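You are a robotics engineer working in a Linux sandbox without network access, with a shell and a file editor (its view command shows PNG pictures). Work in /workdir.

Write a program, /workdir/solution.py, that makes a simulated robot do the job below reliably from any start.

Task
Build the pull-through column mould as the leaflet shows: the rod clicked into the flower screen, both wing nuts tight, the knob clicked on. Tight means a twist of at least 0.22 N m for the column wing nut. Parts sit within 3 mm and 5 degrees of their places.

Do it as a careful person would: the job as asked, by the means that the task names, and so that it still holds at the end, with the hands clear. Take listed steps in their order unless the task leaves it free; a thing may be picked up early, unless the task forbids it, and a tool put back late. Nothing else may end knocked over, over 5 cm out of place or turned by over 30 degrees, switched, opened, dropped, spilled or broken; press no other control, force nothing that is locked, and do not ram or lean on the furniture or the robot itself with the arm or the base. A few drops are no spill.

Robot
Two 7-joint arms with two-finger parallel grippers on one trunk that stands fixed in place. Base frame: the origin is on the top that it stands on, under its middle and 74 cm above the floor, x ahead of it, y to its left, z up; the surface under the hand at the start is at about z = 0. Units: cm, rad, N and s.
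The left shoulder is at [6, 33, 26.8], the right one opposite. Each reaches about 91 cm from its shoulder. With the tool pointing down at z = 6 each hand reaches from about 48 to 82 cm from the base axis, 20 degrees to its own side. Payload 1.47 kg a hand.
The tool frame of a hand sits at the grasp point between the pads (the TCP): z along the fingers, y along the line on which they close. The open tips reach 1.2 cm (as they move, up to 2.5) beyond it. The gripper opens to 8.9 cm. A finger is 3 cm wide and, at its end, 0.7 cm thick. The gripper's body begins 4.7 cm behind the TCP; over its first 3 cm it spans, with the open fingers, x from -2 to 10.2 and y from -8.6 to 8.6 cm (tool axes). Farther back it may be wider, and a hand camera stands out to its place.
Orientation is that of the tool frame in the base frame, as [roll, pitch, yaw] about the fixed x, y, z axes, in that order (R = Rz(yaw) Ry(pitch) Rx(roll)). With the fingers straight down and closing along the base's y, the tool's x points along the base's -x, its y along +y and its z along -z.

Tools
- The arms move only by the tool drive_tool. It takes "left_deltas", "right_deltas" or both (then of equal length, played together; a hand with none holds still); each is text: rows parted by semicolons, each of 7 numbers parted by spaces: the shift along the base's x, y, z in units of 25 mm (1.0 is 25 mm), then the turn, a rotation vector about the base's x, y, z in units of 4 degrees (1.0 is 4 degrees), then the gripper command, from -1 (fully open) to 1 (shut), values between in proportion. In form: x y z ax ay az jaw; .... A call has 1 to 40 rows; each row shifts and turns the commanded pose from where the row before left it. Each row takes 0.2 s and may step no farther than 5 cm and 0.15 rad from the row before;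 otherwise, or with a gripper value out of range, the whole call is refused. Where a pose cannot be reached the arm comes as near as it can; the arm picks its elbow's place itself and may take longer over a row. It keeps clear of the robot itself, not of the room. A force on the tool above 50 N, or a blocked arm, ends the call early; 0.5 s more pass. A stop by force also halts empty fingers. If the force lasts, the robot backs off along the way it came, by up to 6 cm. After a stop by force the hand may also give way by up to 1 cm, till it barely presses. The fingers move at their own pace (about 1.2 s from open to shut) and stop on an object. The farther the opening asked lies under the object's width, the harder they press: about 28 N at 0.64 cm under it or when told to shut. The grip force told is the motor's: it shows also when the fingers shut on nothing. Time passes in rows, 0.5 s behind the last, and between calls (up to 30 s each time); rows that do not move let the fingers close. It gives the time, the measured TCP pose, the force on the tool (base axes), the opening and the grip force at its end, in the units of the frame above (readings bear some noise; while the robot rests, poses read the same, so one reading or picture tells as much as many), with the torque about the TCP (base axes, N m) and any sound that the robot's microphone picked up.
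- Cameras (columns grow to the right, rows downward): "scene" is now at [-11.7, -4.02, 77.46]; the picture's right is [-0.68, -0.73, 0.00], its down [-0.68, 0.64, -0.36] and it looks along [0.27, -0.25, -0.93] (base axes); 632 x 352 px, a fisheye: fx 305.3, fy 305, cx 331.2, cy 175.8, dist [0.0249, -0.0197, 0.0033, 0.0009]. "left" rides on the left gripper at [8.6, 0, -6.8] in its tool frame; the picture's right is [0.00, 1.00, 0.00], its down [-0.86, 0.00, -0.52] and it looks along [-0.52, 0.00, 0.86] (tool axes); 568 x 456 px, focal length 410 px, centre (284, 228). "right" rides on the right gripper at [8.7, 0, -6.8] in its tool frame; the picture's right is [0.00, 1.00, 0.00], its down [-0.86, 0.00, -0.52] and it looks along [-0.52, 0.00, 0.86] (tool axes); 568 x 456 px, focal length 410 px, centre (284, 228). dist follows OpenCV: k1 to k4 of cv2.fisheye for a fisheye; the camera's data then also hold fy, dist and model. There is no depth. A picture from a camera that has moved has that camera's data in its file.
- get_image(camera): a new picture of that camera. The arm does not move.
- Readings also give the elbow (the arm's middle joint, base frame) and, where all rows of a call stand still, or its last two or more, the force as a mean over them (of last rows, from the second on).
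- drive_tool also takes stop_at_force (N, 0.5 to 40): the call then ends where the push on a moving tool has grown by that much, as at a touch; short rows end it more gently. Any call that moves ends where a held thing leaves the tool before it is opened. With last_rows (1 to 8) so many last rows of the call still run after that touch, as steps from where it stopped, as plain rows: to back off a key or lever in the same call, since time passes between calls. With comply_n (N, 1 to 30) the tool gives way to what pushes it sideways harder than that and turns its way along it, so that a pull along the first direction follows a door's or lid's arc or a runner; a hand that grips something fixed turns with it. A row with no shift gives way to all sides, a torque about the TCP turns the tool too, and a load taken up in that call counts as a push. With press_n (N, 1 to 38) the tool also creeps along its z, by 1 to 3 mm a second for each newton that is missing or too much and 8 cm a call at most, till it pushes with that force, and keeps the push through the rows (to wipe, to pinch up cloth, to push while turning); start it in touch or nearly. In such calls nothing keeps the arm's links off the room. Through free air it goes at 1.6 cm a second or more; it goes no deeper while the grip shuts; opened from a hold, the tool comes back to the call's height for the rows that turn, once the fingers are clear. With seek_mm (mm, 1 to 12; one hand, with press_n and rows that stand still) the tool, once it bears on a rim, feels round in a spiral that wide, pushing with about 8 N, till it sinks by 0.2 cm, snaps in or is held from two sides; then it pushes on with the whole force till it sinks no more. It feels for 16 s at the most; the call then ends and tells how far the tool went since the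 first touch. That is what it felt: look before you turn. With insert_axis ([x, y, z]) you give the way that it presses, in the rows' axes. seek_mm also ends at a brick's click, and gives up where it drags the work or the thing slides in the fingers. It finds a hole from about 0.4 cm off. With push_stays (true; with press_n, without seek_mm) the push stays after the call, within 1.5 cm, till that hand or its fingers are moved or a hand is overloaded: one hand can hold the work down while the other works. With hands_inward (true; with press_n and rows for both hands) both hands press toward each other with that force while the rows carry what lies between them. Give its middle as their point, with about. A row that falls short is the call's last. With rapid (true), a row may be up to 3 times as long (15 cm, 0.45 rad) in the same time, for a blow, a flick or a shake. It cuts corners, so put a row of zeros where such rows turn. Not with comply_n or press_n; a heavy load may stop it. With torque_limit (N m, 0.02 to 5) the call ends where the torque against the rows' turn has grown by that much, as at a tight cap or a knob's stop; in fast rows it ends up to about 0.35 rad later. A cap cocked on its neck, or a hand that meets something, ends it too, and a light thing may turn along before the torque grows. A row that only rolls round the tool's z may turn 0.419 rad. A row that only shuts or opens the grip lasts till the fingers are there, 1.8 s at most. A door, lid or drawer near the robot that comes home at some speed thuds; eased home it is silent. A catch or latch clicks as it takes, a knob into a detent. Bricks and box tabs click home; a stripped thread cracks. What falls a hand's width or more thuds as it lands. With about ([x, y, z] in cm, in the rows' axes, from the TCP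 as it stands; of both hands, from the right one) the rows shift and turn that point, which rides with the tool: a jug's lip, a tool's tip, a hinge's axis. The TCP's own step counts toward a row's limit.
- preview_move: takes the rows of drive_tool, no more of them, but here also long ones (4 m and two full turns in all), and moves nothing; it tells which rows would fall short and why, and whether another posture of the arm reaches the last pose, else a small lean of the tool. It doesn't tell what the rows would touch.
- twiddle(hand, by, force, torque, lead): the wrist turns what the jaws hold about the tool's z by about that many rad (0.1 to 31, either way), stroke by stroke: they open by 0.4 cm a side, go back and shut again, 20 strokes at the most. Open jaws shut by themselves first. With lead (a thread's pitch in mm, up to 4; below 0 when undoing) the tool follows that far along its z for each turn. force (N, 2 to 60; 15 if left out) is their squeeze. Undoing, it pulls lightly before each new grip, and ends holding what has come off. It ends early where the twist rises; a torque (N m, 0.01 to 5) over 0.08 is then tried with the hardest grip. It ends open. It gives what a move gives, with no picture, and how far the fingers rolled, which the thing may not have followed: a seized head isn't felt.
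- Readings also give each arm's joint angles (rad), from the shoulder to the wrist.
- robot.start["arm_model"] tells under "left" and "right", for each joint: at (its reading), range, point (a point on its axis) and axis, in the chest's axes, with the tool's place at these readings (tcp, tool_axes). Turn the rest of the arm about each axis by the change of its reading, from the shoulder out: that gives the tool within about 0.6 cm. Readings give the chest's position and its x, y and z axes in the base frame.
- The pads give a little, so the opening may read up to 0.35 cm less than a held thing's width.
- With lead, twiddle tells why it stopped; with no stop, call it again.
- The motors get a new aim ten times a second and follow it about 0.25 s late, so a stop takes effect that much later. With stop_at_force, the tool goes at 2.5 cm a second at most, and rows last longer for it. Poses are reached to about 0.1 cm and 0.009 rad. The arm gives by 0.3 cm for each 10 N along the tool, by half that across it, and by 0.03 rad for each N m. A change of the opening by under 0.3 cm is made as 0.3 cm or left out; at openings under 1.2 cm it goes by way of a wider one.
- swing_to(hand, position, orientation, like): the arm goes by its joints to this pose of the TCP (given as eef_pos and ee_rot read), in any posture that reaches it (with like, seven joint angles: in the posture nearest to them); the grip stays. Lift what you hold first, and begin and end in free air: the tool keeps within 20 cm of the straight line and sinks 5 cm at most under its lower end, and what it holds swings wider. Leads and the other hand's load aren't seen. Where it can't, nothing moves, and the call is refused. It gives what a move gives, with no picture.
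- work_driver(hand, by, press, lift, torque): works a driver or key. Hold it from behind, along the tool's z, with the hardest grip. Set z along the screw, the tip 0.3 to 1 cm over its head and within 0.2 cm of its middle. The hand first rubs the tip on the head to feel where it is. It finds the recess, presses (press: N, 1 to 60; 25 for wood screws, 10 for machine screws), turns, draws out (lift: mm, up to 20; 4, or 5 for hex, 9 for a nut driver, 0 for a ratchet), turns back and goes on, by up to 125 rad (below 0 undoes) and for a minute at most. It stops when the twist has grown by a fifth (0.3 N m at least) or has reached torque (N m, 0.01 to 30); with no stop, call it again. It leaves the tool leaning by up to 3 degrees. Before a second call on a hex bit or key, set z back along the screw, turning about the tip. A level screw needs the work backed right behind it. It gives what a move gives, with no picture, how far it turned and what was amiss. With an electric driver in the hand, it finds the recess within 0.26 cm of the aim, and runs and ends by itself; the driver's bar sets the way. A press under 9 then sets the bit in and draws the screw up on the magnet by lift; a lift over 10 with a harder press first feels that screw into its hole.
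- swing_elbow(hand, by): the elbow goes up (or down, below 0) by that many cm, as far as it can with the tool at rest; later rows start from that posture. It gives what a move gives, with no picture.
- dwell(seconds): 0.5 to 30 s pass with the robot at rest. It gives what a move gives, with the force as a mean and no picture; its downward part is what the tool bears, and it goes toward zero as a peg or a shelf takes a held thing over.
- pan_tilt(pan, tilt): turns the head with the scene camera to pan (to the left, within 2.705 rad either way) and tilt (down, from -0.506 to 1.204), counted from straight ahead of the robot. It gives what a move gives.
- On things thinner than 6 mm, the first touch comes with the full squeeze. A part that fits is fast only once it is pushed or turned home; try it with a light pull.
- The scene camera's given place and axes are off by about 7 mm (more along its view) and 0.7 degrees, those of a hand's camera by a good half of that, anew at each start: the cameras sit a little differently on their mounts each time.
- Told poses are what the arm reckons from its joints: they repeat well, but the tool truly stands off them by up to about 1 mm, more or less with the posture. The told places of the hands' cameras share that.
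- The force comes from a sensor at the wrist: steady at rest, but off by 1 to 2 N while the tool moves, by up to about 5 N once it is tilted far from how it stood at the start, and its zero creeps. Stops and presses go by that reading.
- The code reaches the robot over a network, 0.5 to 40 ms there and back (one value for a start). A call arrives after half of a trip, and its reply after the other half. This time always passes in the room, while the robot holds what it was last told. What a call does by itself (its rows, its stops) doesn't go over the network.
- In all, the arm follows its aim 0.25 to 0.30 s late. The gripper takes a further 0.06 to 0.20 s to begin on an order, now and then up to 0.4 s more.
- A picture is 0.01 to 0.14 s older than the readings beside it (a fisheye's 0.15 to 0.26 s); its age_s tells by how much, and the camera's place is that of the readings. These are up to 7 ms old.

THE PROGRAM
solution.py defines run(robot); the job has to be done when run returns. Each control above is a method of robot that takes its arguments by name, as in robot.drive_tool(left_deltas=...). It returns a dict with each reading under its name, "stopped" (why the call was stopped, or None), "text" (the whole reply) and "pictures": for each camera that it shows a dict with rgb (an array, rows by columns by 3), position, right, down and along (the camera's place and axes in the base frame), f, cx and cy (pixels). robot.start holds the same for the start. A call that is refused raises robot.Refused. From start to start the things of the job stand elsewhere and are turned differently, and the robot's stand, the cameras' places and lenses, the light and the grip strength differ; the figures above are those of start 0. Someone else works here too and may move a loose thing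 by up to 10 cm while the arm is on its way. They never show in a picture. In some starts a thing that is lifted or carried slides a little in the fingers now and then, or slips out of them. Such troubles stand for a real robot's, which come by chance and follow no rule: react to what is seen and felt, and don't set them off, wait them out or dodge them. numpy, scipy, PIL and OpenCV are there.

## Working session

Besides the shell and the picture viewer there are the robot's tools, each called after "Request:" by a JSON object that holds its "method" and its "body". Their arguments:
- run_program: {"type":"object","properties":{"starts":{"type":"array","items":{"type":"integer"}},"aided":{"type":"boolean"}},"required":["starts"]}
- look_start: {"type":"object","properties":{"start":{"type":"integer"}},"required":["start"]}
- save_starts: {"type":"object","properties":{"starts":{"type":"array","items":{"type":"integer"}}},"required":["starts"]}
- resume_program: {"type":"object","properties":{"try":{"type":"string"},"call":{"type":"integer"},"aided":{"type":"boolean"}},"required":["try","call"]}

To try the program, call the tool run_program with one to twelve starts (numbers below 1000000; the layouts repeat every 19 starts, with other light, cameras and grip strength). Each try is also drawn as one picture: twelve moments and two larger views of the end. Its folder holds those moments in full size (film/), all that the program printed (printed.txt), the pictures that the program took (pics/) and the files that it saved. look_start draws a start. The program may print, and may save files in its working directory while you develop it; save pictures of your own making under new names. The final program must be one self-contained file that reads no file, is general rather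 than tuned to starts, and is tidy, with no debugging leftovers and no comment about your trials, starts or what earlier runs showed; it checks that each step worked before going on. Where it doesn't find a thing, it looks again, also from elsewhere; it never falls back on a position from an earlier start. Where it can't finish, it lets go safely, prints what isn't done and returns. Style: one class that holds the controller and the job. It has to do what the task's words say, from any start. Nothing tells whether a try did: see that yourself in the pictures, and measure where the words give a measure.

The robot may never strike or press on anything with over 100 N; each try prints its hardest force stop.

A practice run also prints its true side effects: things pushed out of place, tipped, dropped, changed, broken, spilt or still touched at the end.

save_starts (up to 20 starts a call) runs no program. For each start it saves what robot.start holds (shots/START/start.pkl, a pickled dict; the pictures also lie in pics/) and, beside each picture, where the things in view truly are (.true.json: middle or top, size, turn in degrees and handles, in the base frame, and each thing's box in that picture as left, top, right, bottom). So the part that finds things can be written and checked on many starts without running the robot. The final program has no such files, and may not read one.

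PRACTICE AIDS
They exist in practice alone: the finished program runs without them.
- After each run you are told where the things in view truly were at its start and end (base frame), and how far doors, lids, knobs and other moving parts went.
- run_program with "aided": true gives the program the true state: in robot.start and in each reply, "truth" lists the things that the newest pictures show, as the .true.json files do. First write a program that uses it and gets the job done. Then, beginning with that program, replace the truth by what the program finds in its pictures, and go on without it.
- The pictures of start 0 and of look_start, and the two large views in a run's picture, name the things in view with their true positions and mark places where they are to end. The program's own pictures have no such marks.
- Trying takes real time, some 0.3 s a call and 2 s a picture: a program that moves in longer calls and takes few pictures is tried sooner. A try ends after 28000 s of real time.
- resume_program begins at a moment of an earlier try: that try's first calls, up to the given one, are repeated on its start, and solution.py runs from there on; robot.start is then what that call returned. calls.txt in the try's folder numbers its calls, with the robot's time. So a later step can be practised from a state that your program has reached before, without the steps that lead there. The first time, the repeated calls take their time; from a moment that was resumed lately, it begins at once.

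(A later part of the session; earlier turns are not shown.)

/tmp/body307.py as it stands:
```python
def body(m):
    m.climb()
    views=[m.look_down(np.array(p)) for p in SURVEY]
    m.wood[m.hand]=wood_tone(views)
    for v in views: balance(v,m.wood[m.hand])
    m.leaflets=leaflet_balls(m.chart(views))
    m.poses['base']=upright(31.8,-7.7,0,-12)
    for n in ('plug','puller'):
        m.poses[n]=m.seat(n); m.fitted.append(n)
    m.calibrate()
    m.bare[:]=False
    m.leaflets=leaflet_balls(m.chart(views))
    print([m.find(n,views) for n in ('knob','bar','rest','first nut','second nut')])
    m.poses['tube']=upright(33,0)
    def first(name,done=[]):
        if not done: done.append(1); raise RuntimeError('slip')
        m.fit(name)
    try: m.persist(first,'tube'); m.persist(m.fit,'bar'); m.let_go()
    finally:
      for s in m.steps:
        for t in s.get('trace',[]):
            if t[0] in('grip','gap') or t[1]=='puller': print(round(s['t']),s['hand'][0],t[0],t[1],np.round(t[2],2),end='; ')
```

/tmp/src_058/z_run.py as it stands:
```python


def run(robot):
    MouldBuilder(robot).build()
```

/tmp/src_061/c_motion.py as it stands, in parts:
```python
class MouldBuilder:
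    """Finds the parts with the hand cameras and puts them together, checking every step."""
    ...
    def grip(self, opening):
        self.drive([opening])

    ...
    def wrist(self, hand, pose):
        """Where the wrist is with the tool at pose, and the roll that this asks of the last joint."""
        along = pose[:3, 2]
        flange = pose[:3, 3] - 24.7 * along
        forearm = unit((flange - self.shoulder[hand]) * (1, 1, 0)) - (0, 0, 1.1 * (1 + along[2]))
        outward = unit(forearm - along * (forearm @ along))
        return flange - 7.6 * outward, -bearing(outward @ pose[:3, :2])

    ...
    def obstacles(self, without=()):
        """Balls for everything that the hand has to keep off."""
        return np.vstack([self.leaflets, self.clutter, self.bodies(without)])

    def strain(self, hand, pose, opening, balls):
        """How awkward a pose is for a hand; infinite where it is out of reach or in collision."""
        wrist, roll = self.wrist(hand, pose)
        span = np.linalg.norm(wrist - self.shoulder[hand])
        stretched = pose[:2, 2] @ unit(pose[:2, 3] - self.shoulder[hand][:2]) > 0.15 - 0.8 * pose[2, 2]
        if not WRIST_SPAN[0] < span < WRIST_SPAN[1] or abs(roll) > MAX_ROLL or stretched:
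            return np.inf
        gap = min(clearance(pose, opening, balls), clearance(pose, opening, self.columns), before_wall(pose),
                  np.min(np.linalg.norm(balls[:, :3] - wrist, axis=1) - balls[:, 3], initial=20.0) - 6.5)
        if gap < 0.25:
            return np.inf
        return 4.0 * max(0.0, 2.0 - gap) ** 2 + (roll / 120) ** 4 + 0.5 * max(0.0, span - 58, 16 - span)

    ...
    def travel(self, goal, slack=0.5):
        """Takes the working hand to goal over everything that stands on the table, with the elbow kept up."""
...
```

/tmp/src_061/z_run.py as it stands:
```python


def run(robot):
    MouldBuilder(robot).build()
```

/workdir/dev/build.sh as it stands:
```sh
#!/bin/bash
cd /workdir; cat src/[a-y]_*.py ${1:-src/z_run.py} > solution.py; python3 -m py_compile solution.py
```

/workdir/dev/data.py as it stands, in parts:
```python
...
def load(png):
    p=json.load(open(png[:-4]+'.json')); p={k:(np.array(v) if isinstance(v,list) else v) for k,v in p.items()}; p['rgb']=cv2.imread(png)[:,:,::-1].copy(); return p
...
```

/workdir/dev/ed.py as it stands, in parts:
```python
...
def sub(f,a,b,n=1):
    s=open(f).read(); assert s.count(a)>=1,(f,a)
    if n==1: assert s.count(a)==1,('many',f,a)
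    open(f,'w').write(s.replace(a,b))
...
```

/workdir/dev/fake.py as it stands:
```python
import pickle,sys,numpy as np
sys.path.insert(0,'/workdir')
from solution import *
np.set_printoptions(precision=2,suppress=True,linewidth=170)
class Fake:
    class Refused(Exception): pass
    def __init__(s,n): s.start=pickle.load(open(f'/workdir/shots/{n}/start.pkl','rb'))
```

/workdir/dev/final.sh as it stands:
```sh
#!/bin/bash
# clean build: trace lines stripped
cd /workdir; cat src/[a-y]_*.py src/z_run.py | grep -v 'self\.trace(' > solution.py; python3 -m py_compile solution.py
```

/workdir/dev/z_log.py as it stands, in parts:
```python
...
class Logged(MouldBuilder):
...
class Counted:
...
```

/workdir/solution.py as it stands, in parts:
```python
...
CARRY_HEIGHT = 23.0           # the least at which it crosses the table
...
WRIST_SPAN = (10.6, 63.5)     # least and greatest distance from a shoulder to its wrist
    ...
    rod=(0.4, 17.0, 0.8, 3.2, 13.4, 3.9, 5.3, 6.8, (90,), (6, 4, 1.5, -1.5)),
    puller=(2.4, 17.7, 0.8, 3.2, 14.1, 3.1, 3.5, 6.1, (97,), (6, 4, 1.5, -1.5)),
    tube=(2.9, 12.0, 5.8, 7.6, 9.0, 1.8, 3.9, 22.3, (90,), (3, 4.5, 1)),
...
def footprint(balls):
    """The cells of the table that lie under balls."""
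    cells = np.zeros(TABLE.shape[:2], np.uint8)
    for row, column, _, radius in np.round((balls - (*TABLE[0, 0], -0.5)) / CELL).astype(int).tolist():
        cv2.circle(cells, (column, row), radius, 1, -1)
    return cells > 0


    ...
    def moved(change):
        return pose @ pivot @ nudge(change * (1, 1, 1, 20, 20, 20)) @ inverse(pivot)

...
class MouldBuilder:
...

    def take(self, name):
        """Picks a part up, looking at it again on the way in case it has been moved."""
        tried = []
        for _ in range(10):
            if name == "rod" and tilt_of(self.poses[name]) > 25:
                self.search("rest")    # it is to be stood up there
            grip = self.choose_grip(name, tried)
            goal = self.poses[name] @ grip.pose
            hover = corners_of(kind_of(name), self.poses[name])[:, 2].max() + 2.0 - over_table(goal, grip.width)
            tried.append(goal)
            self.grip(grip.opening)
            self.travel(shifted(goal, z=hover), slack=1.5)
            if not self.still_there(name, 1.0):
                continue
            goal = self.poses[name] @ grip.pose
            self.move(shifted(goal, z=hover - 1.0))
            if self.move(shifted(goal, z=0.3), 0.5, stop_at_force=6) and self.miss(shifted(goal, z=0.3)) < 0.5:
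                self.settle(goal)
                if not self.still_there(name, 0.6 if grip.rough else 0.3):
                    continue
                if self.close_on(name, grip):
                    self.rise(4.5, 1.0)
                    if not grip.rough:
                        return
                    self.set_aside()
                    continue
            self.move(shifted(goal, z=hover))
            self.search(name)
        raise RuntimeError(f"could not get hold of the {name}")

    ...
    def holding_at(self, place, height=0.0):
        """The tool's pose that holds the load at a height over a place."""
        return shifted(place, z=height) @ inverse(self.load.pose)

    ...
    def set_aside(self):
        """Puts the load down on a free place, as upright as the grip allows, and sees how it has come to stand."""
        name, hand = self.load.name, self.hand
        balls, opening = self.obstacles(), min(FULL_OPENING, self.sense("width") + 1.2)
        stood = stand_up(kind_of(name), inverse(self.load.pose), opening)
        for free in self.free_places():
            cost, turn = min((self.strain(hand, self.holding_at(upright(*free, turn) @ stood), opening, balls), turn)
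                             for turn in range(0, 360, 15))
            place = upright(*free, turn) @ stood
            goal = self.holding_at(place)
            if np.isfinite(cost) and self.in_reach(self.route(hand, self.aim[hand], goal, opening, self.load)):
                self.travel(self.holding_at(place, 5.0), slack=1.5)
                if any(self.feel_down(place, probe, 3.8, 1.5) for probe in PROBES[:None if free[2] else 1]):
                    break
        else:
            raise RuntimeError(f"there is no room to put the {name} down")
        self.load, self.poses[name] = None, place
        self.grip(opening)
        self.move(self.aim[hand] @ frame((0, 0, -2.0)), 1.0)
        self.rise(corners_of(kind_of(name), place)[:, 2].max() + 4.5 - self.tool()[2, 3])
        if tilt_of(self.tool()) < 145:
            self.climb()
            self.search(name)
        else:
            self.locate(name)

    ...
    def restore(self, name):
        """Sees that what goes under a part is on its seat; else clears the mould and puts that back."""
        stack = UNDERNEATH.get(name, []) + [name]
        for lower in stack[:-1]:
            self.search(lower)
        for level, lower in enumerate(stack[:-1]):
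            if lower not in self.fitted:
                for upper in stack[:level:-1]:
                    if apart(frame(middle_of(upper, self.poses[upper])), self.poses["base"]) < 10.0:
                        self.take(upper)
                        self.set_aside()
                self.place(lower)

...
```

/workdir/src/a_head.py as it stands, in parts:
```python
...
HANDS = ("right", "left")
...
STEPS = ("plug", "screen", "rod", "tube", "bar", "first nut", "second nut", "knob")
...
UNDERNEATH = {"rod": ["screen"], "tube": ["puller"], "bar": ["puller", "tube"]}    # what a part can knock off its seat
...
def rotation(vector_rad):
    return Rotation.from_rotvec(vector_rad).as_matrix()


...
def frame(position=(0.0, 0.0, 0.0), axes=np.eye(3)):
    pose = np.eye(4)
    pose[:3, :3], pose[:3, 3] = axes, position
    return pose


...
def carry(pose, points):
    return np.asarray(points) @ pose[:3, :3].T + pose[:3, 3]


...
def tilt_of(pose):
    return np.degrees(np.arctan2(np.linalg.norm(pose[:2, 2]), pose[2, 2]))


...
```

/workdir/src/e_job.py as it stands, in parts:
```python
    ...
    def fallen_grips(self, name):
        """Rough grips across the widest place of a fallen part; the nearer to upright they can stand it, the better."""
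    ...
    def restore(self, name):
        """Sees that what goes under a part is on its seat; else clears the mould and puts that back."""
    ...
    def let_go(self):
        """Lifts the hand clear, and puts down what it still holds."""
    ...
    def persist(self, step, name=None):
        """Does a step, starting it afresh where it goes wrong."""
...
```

View /workdir/runs/062_start307/film.png

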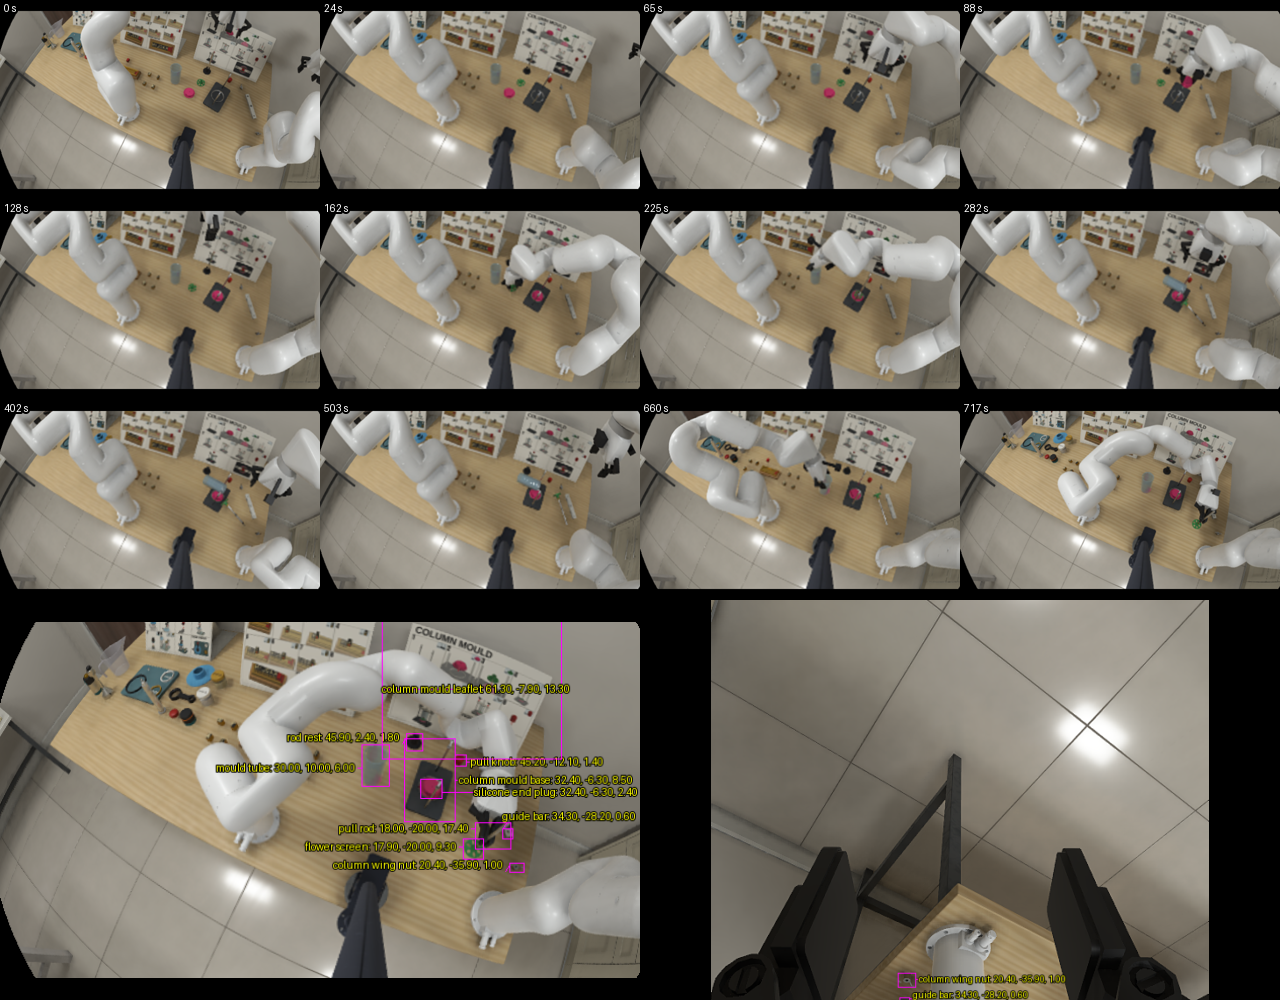

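```bash
cd /workdir/dev; cat > t77.py <<'E'
from fake import *
log,steps,mount,wood,states=pickle.load(open('/workdir/runs/062_start307/log.pkl','rb'))
m=MouldBuilder(Fake(3))
for s in steps:
    if s['stopped'] and 'blocked' in s['stopped']: print(s['t'],s['stopped'][:150],m.wrist('left',s['tool'])[0])
am=m.robot.start['arm_model']['left']; print({k:np.round(v,1).tolist() for k,v in am.items() if k in('point','at')})
def fk(h,q):
    am=m.robot.start['arm_model'][h]; T=np.eye(4); out=[]
    for p,a,q0,qi in zip(am['point'],am['axis'],am['at'],q):
        out.append(carry(T,p)+m.robot.start['chest position']); T=T@frame(p)@frame(axes=rotation(np.array(a)*(qi-q0)))@frame(-np.array(p))
    return np.array(out)
s=[s for s in steps if s['call']==307][0]; print(fk('left',s['q']).round(1))
l=[l for l in log if l['t']<697][-1]; m.poses=dict(l['poses']); m.hand='left'; name='puller'; pose=m.poses[name]; balls=m.obstacles([name]); print(pose, tilt_of(pose))
best={}
for g in m.fallen_grips(name):
    for h in HANDS:
        c=g.cost+m.strain(h,pose@g.pose,g.opening,balls)
        if c<best.get((h,g.style[1]),(np.inf,))[0]: best[h,g.style[1]]=(round(c,1),round(g.cost,1),g.style[0],float(g.style[2]))
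print(best)
E
python3 t77.py
```

```text
706.0 stopped in row 4 (left hand): the arm was blocked; the commanded pose is now the measured one [ 44.06 -15.2   18.76]
708.9 stopped in row 4 (left hand): the arm was blocked; the commanded pose is now the measured one [ 43.95 -15.33  21.37]
711.7 stopped in row 4 (left hand): the arm was blocked (forearm on something outside); the commanded pose is now the measured one [ 43.88 -15.12  19.2 ]
714.4 stopped in row 4 (left hand): the arm was blocked; the commanded pose is now the measured one [ 43.84 -15.42  21.75]
716.9 stopped in row 4 (left hand): the arm was blocked; the commanded pose is now the measured one [ 43.82 -15.36  21.56]
{'at': [0.5, 0.0, 0.1, 2.0, -0.0, 1.2, -2.6], 'point': [[6.0, 33.0, 0.0], [6.0, 33.0, 0.0], [6.0, 33.0, 29.3], [10.4, 30.1, 29.3], [39.4, 11.2, 23.1], [39.4, 11.2, 23.1], [45.7, 7.0, 13.4]]}
[[  6.   33.   26.8]
 [  6.   33.   26.8]
 [ 28.5  16.8  36.4]
 [ 28.2  13.9  32.1]
 [ 44.  -13.8  17.3]
 [ 44.  -13.8  17.3]
 [ 34.5 -19.9  12.5]]
[[  0.6   -0.1   -0.79  36.7 ]
 [ -0.8   -0.07  -0.59 -18.2 ]
 [ -0.     0.99  -0.12   2.5 ]
 [  0.     0.     0.     1.  ]] 96.99999999999942
{('right', -1.5): (np.float64(39.2), np.float64(36.8), -90, 0.81), ('left', -1.5): (np.float64(22.2), np.float64(22.1), -90, 1.33), ('left', 1.5): (np.float64(22.3), np.float64(22.2), -90, 0.96), ('right', 4): (np.float64(24.5), np.float64(22.5), 90, 0.73), ('left', 4): (np.float64(22.7), np.float64(22.5), -90, 0.73), ('right', 1.5): (np.float64(36.6), np.float64(35.2), 90, 0.89), ('left', 6): (np.float64(24.4), np.float64(24.3), -90, 0.48), ('right', 6): (np.float64(52.5), np.float64(51.2), 100, 0.54)}
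```

```bash
cd /workdir/dev; grep -q "def arm_gap" ../src/c_motion.py || python3 - <<'E'
from ed import *
sub(C,'''    def strain(self, hand''','''    def arm_gap(self, hand, wrist, balls):
        """The least gap between the balls and the wrist, together with as much of the forearm as comes down low."""
        arm = self.shoulder[hand] - wrist
        elbow = wrist + arm / 2 + (0, 0, np.sqrt(WRIST_SPAN[1] ** 2 - arm @ arm) / 2)
        points = [wrist] + [point for point in np.linspace(wrist, elbow, 9) if point[2] < CARRY_HEIGHT]
        return np.min(distance.cdist(points, balls[:, :3]) - balls[:, 3], initial=20.0) - 6.5

    def strain(self, hand''')
sub(C,'''                  np.min(np.linalg.norm(balls[:, :3] - wrist, axis=1) - balls[:, 3], initial=20.0) - 6.5)''','''                  self.arm_gap(hand, wrist, balls))''')
sub(A,'''(97,), (6, 4, 1.5, -1.5))''','''(97,), (4, 6, 1.5))''')
sub(J,'''                self.travel(self.holding_at(place, 5.0), slack=1.5)
''','''                self.bare &= ~footprint(np.array([(*free, 1.0)]))    # another try will go elsewhere
                self.travel(self.holding_at(place, 5.0), slack=1.5)
''')
sub(J,'''    def take(self, name):
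        """Picks a part up, looking at it again on the way in case it has been moved."""''','''    def take(self, name, anyhow=False):
        """Picks a part up, ready for its seat or anyhow, and looks again on the way in case it has been moved."""''')
sub(J,'''                    if not grip.rough:
                        return
''','''                    if anyhow or not grip.rough:
                        return
''')
sub(J,'''self.take(upper)''','''self.take(upper, anyhow=True)''')
E
python3 mkraw.py right /tmp/body307.py; grep -c "arm_gap" ../solution.py
```

```text
2
```

Request:
{"method": "resume_program", "body": {"try": "061_start307", "call": 210, "aided": true}}

```text
start 307: the program ran to its end; ended at 860 s after 438 calls; force stops 0; side effects: none; picture: runs/063_start307/film.png
truly, at the start (base frame, cm): column mould base middle [31.8, -7.7, 8.5], turned -12.0 degrees; silicone end plug middle [28.1, 7.3, 1.0], turned 78.0 degrees; flower screen middle [36.9, 3.4, 1.1], turned -78.0 degrees; mould tube middle [32.8, 17.4, 6.0], turned 138.0 degrees; guide bar middle [34.3, -28.2, 0.6], turned 32.0 degrees; pull rod middle [45.9, 2.4, 9.0], turned -100.0 degrees; pull knob middle [45.2, -12.1, 1.4], turned 97.0 degrees; column wing nut middle [20.4, -35.9, 1.0], turned -84.0 degrees; column wing nut middle [43.7, -20.0, 1.0], turned 19.0 degrees; column mould leaflet middle [61.3, -7.9, 13.3], turned -89.0 degrees; rod rest middle [45.9, 2.4, 1.8], turned -100.0 degrees
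truly, at the end (base frame, cm): column mould base middle [32.4, -6.4, 8.5], turned 0.0 degrees; silicone end plug middle [32.4, -6.4, 2.4], turned 6.0 degrees; flower screen middle [32.4, -6.4, 4.2], turned -163.0 degrees; mould tube middle [32.4, -6.4, 7.8], turned 129.0 degrees; guide bar middle [32.4, -6.4, 14.4], turned 180.0 degrees; pull rod middle [32.4, -6.4, 12.3], turned -100.0 degrees; pull knob middle [45.2, -12.1, 1.4], turned 97.0 degrees; column wing nut middle [20.4, -35.9, 1.0], turned -84.0 degrees; column wing nut middle [43.7, -20.0, 1.0], turned 19.0 degrees; rod rest middle [46.0, 2.4, 1.8], turned -100.0 degrees; column mould leaflet middle [61.3, -7.9, 13.3], turned -89.0 degrees
[np.True_, np.True_, np.True_, np.True_, np.True_]
Trying again: slip.
Trying again: the tube slipped out of the fingers.
361 r check puller 0.21; 371 r find puller 0.41; 398 r examine puller 0.62; 398 r grip tube [30.   4.5  1.5]; 496 r check puller 0.18; 506 r find puller 0.36; 533 r examine puller 0.58; 533 r grip puller [90.    4.    0.73]; 544 r check puller 0.52; 551 r check puller 0.54; 570 r gap puller -0.31; 588 r find puller 0.43; 614 r examine puller 0.63; 614 r grip puller [0. 0.]; 626 r check puller 0.72; 634 r check puller 0.68; 637 r held puller 0.61; 644 r held puller 0.58; 646 r held puller 0.6; 651 r gap puller 0.03; 654 r check puller 0.67; 654 r grip tube [-50.    4.5   0.9]; 692 r gap tube 0.3; 770 l grip tube [-25.   0.]; 812 l gap tube 0.04; 816 l check puller 0.69; 816 l grip bar [-18.   0.]; 856 l gap bar 0.03;
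```

```bash
cd /workdir/dev; python3 - <<'E'
s=open('z_log.py').read().split('def run(')[0]
open('z_chk.py','w').write(s+'''
def run(robot):
    m=Logged(Counted(robot)); m.states=[]
    try:
        m.persist(m.survey)
        for n in STEPS[:5]:
            k=len(m.steps); m.let_go(); m.restore(n)
            if n in UNDERNEATH: print(n,[(t[1],round(float(t[2]),2)) for s in m.steps[k:] for t in s.get('trace',[]) if t[0]=='check' and t[1]!='base'],end=' ')
            if n!='bar': m.persist(m.fit,n)
        m.let_go()
    except Exception as e: print(traceback.format_exc()[-400:])
    pickle.dump((m.log,m.steps,m.mount,m.wood,m.states),open('log.pkl','wb')); print(m.fitted)
''')
E
./build.sh dev/z_chk.py
```

```text
(no output)
```

Request:
{"method": "run_program", "body": {"starts": [302,303,308,310,270,169], "aided": true}}

```text
start 302: the program ran to its end; ended at 356 s after 273 calls; force stops 0; side effects: none; picture: runs/064_start302/film.png
truly, at the start (base frame, cm): column mould base middle [43.8, -33.6, 8.5], turned -79.0 degrees; silicone end plug middle [35.6, 7.2, 1.0], turned 145.0 degrees; flower screen middle [47.8, -3.2, 1.1], turned -160.0 degrees; mould tube middle [28.9, -5.2, 6.0], turned -137.0 degrees; guide bar middle [27.8, -22.2, 0.6], turned 177.0 degrees; pull rod middle [41.4, -12.5, 9.0], turned -80.0 degrees; pull knob middle [14.6, -24.5, 1.4], turned 73.0 degrees; column wing nut middle [31.5, -31.3, 1.0], turned -3.0 degrees; column wing nut middle [20.1, -14.0, 1.0], turned 111.0 degrees; rod rest middle [41.4, -12.5, 1.8], turned -80.0 degrees; column mould leaflet middle [64.2, -20.0, 13.3], turned -90.0 degrees; letter k block middle [23.3, 16.5, 1.2], turned 90.0 degrees; letter e block middle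 [29.8, 22.0, 1.2], turned -90.0 degrees; letter o block middle [23.3, 22.0, 1.2], turned -90.0 degrees
truly, at the end (base frame, cm): column mould base middle [43.8, -33.6, 8.5], turned -79.0 degrees; silicone end plug middle [43.7, -33.5, 2.4], turned 35.0 degrees; flower screen middle [43.7, -33.5, 4.2], turned -135.0 degrees; mould tube middle [43.7, -33.5, 7.8], turned 98.0 degrees; guide bar middle [27.8, -22.2, 0.6], turned 177.0 degrees; pull rod middle [43.7, -33.5, 12.3], turned -114.0 degrees; pull knob middle [14.6, -24.5, 1.4], turned 73.0 degrees; column wing nut middle [31.5, -31.3, 1.0], turned -3.0 degrees; column wing nut middle [20.1, -14.0, 1.0], turned 111.0 degrees; column mould leaflet middle [64.2, -20.0, 13.3], turned -90.0 degrees; rod rest middle [41.4, -12.5, 1.8], turned -80.0 degrees; holder arm middle [35.3, 73.3, 0.7], turned 180.0 degrees; blender stand base middle [36.8, 94.7, 1.5], turned -90.0 degrees
rod [('screen', 0.84)] tube [('puller', 0.7)] bar [('puller', 0.5), ('tube', 0.71)] ['plug', 'puller', 'tube']

start 303: the program ran to its end; ended at 389 s after 291 calls; force stops 0; side effects: none; picture: runs/064_start303/film.png
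truly, at the start (base frame, cm): column mould base middle [15.3, 1.2, 8.5], turned 3.0 degrees; silicone end plug middle [16.7, -15.0, 1.0], turned -30.0 degrees; flower screen middle [13.5, 11.3, 1.1], turned 156.0 degrees; mould tube middle [39.4, 6.6, 6.0], turned -106.0 degrees; guide bar middle [35.3, -32.2, 0.6], turned -159.0 degrees; pull rod middle [28.3, -8.8, 9.0], turned -79.0 degrees; pull knob middle [14.7, -24.0, 1.4], turned 90.0 degrees; column wing nut middle [41.5, -21.0, 1.0], turned -48.0 degrees; column wing nut middle [36.1, -24.7, 1.0], turned -34.0 degrees; column mould leaflet middle [57.4, -15.5, 13.3], turned -93.0 degrees; rod rest middle [28.3, -8.8, 1.8], turned -79.0 degrees
truly, at the end (base frame, cm): column mould base middle [15.3, 1.2, 8.5], turned 3.0 degrees; silicone end plug middle [15.3, 1.2, 2.4], turned 9.0 degrees; flower screen middle [15.3, 1.2, 4.2], turned 113.0 degrees; mould tube middle [15.3, 1.2, 7.8], turned 17.0 degrees; guide bar middle [35.3, -32.2, 0.6], turned -159.0 degrees; pull rod middle [15.3, 1.2, 12.3], turned -48.0 degrees; pull knob middle [14.7, -24.0, 1.4], turned 90.0 degrees; column wing nut middle [41.5, -21.0, 1.0], turned -48.0 degrees; rod rest middle [28.3, -8.8, 1.8], turned -79.0 degrees; letter k block middle [18.3, 26.5, 1.2], turned 90.0 degrees; oats dose jar middle [39.8, 71.5, 2.8], turned -90.0 degrees
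rod [('screen', 0.86)] tube [('puller', 0.79)] bar [('puller', 0.56), ('tube', 0.78)] ['plug', 'puller', 'tube']

start 308: the program ran to its end; ended at 391 s after 288 calls; force stops 0; side effects: none; picture: runs/064_start308/film.png
truly, at the start (base frame, cm): column mould base middle [13.1, -14.5, 8.5], turned 170.0 degrees; silicone end plug middle [32.7, 6.2, 1.0], turned -44.0 degrees; flower screen middle [38.8, -18.8, 1.1], turned -66.0 degrees; mould tube middle [18.0, 12.1, 6.0], turned 114.0 degrees; guide bar middle [37.3, -38.6, 0.6], turned -165.0 degrees; pull rod middle [32.9, -3.1, 9.0], turned -114.0 degrees; column wing nut middle [33.1, -28.3, 1.0], turned 115.0 degrees; column wing nut middle [17.3, -29.9, 1.0], turned 95.0 degrees; column mould leaflet middle [58.6, -12.0, 13.3], turned -92.0 degrees; rod rest middle [32.9, -3.1, 1.8], turned -114.0 degrees; letter i block middle [24.8, 21.5, 1.2], turned -90.0 degrees
truly, at the end (base frame, cm): column mould base middle [13.1, -14.5, 8.5], turned 170.0 degrees; silicone end plug middle [13.0, -14.5, 2.4], turned -158.0 degrees; flower screen middle [13.0, -14.5, 4.2], turned -165.0 degrees; mould tube middle [13.0, -14.6, 7.8], turned 90.0 degrees; guide bar middle [37.3, -38.6, 0.6], turned -165.0 degrees; pull rod middle [13.0, -14.5, 12.3], turned -138.0 degrees; pull knob middle [25.9, -39.3, 1.4], turned -169.0 degrees; column wing nut middle [33.1, -28.3, 1.0], turned 115.0 degrees; column wing nut middle [17.3, -29.9, 1.0], turned 95.0 degrees; rod rest middle [32.9, -3.1, 1.8], turned -114.0 degrees
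rod [('screen', 0.83)] tube [('puller', 0.71)] bar [('puller', 0.49), ('tube', 0.68)] ['plug', 'puller', 'tube']

start 310: the program ran to its end; ended at 379 s after 296 calls; force stops 0; side effects: none; picture: runs/064_start310/film.png
truly, at the start (base frame, cm): column mould base middle [26.5, -33.4, 8.5], turned 174.0 degrees; silicone end plug middle [12.1, -16.0, 1.0], turned 86.0 degrees; flower screen middle [33.9, 2.4, 1.1], turned 98.0 degrees; mould tube middle [24.1, 1.6, 6.0], turned -114.0 degrees; pull rod middle [37.2, -7.0, 9.0], turned -126.0 degrees; pull knob middle [39.5, -39.3, 1.4], turned 133.0 degrees; column wing nut middle [37.9, -22.7, 1.0], turned 35.0 degrees; column wing nut middle [26.1, -10.8, 1.0], turned -98.0 degrees; rod rest middle [37.2, -7.0, 1.8], turned -126.0 degrees; column mould leaflet middle [58.2, -30.3, 13.3], turned -87.0 degrees; soap stamp leaflet middle [51.7, 28.5, 13.3], turned -90.0 degrees; letter e block middle [24.8, 17.0, 1.2], turned -90.0 degrees; letter k block middle [18.3, 11.5, 1.2], turned 90.0 degrees; letter o block middle [18.3, 17.0, 1.2], turned -90.0 degrees
truly, at the end (base frame, cm): column mould base middle [26.5, -33.4, 8.5], turned 174.0 degrees; silicone end plug middle [26.5, -33.4, 2.4], turned 97.0 degrees; flower screen middle [26.5, -33.4, 4.2], turned 100.0 degrees; mould tube middle [26.5, -33.3, 7.8], turned -90.0 degrees; guide bar middle [13.5, -47.1, 0.6], turned 32.0 degrees; pull rod middle [26.5, -33.4, 12.3], turned -173.0 degrees; pull knob middle [39.5, -39.3, 1.4], turned 133.0 degrees; column wing nut middle [37.9, -22.7, 1.0], turned 35.0 degrees; column wing nut middle [26.1, -10.8, 1.0], turned -98.0 degrees; blender stand base middle [31.8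, 89.7, 1.5], turned -90.0 degrees; stand blender shaft middle [21.8, 110.0, 9.0], turned -90.0 degrees; column mould leaflet middle [58.2, -30.3, 13.3], turned -87.0 degrees
rod [('screen', 0.78)] tube [('puller', 0.72)] bar [('puller', 0.52), ('tube', 0.74)] ['plug', 'puller', 'tube']

start 270: the program ran to its end; ended at 390 s after 296 calls; force stops 0; side effects: none; picture: runs/064_start270/film.png
truly, at the start (base frame, cm): column mould base middle [13.1, -14.5, 8.5], turned 170.0 degrees; silicone end plug middle [32.7, 6.2, 1.0], turned -44.0 degrees; flower screen middle [38.8, -18.8, 1.1], turned -66.0 degrees; mould tube middle [18.0, 12.1, 6.0], turned 114.0 degrees; guide bar middle [37.3, -38.6, 0.6], turned -165.0 degrees; pull rod middle [32.9, -3.1, 9.0], turned -114.0 degrees; column wing nut middle [17.3, -29.9, 1.0], turned 95.0 degrees; column mould leaflet middle [58.6, -12.0, 13.3], turned -92.0 degrees; rod rest middle [32.9, -3.1, 1.8], turned -114.0 degrees; letter i block middle [24.8, 21.5, 1.2], turned -90.0 degrees; letter e block middle [24.8, 27.0, 1.2], turned -90.0 degrees; letter k block middle [18.3, 21.5, 1.2], turned 90.0 degrees
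truly, at the end (base frame, cm): column mould base middle [13.1, -14.5, 8.5], turned 170.0 degrees; silicone end plug middle [13.1, -14.6, 2.4], turned -38.0 degrees; flower screen middle [13.0, -14.6, 4.2], turned -44.0 degrees; mould tube middle [13.1, -14.6, 7.8], turned -131.0 degrees; guide bar middle [37.3, -38.6, 0.6], turned -165.0 degrees; pull rod middle [13.0, -14.6, 12.3], turned -137.0 degrees; pull knob middle [25.9, -39.3, 1.4], turned -169.0 degrees; column wing nut middle [33.1, -28.3, 1.0], turned 115.0 degrees; column wing nut middle [17.3, -29.9, 1.0], turned 95.0 degrees; rod rest middle [32.9, -3.1, 1.8], turned -114.0 degrees
rod [('screen', 0.86)] tube [('puller', 0.74)] bar [('puller', 0.56), ('tube', 0.69)] ['plug', 'puller', 'tube']

start 169: the program ran to its end; ended at 345 s after 266 calls; force stops 0; side effects: none; picture: runs/064_start169/film.png
truly, at the start (base frame, cm): column mould base middle [43.8, -33.6, 8.5], turned -79.0 degrees; silicone end plug middle [35.6, 7.2, 1.0], turned 145.0 degrees; flower screen middle [47.8, -3.2, 1.1], turned -160.0 degrees; mould tube middle [28.9, -5.2, 6.0], turned -137.0 degrees; guide bar middle [27.8, -22.2, 0.6], turned 177.0 degrees; pull rod middle [41.4, -12.5, 9.0], turned -80.0 degrees; pull knob middle [14.6, -24.5, 1.4], turned 73.0 degrees; column wing nut middle [31.5, -31.3, 1.0], turned -3.0 degrees; column wing nut middle [20.1, -14.0, 1.0], turned 111.0 degrees; rod rest middle [41.4, -12.5, 1.8], turned -80.0 degrees; column mould leaflet middle [64.2, -20.0, 13.3], turned -90.0 degrees; letter k block middle [23.3, 16.5, 1.2], turned 90.0 degrees; letter e block middle [29.8, 22.0, 1.2], turned -90.0 degrees; letter o block middle [23.3, 22.0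, 1.2], turned -90.0 degrees; soap stamp leaflet middle [56.7, 33.5, 13.3], turned -90.0 degrees
truly, at the end (base frame, cm): column mould base middle [43.8, -33.6, 8.5], turned -79.0 degrees; silicone end plug middle [43.7, -33.6, 2.4], turned 36.0 degrees; flower screen middle [43.7, -33.5, 4.2], turned -135.0 degrees; mould tube middle [43.7, -33.6, 7.8], turned 113.0 degrees; guide bar middle [27.8, -22.2, 0.6], turned 177.0 degrees; pull rod middle [43.7, -33.5, 12.3], turned -114.0 degrees; pull knob middle [14.6, -24.5, 1.4], turned 73.0 degrees; column wing nut middle [31.5, -31.3, 1.0], turned -3.0 degrees; column mould leaflet middle [64.2, -20.0, 13.3], turned -90.0 degrees; rod rest middle [41.4, -12.5, 1.8], turned -80.0 degrees; blender stand base middle [36.8, 94.7, 1.5], turned -90.0 degrees
rod [('screen', 0.82)] tube [('puller', 0.71)] bar [('puller', 0.5), ('tube', 0.76)] ['plug', 'puller', 'tube']
```

```bash
cd /workdir; dev/final.sh; rm -rf /tmp/src_065; cp -r src /tmp/src_065; awk 'length>120' solution.py | wc -l; grep -n "trace\|pickle\|truth\|open(" solution.py; python3 -m pyflakes solution.py 2>&1 | head -3; sed -n '/    def fit(self, name)/,$p' solution.py
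```

```text
0
python3.13: No module named pyflakes
    def fit(self, name):
        """Brings one part to its seat, unless it is there already, and fastens it."""
        if name not in self.fitted:
            self.place(name)
        if name in CLICKING and not self.clicked():
            self.press_home(name)
        if name == "rod":
            del self.poses["rod"], self.poses["screen"]
            self.poses["puller"], self.fitted = self.seat("puller"), ["plug", "puller"]
        if name == "tube" and not self.on_seat("puller", [self.look()]):
            self.restore(name)
            if name not in self.fitted:
                raise RuntimeError("the tube had to come off again for the puller")
        if kind_of(name) == "nut":
            self.tighten(name, self.run_down(name))

    def restore(self, name):
        """Sees that what goes under a part is on its seat; else clears the mould and puts that back."""
        stack = UNDERNEATH.get(name, []) + [name]
        for lower in stack[:-1]:
            self.search(lower)
        for level, lower in enumerate(stack[:-1]):
            if lower not in self.fitted:
                for upper in stack[:level:-1]:
                    if apart(frame(middle_of(upper, self.poses[upper])), self.poses["base"]) < 10.0:
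                        self.take(upper, anyhow=True)
                        self.set_aside()
                self.place(lower)

    def let_go(self):
        """Lifts the hand clear, and puts down what it still holds."""
        if self.load:
            self.climb(max(self.tool()[2, 3] + 3.0, CARRY_HEIGHT))
            self.set_aside()
        elif self.sense("gripper_force") > 3.0:
            self.grip(min(FULL_OPENING, self.sense("width") + 2.0))
        self.climb()

    def persist(self, step, name=None):
        """Does a step, starting it afresh where it goes wrong."""
        for attempt in range(ATTEMPTS):
            try:
                if attempt:
                    self.let_go()
                    if name:
                        self.search(name)
                    if name not in self.fitted:
                        self.restore(name)
                return step(name) if name else step()
            except self.troubles as trouble:
                if attempt == ATTEMPTS - 1:
                    raise
                print(f"Trying again: {trouble}.")

    def build(self):
        """Does the whole job, and ends with the hands clear whether or not it worked."""
        to_do = list(STEPS)
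        try:
            self.persist(self.survey)
            while to_do:
                self.persist(self.fit, to_do[0])
                to_do.pop(0)
            print("The mould is built.")
        except self.troubles as trouble:
            undone = [lower for lower in UNDERNEATH.get(to_do[0], []) if lower not in self.fitted]
            print(f"Stopped: {trouble}. Not done: {', '.join(undone + to_do)}.")
        try:
            self.let_go()
        except self.troubles as trouble:
            print(f"The hand is not clear: {trouble}.")


def run(robot):
    MouldBuilder(robot).build()
```

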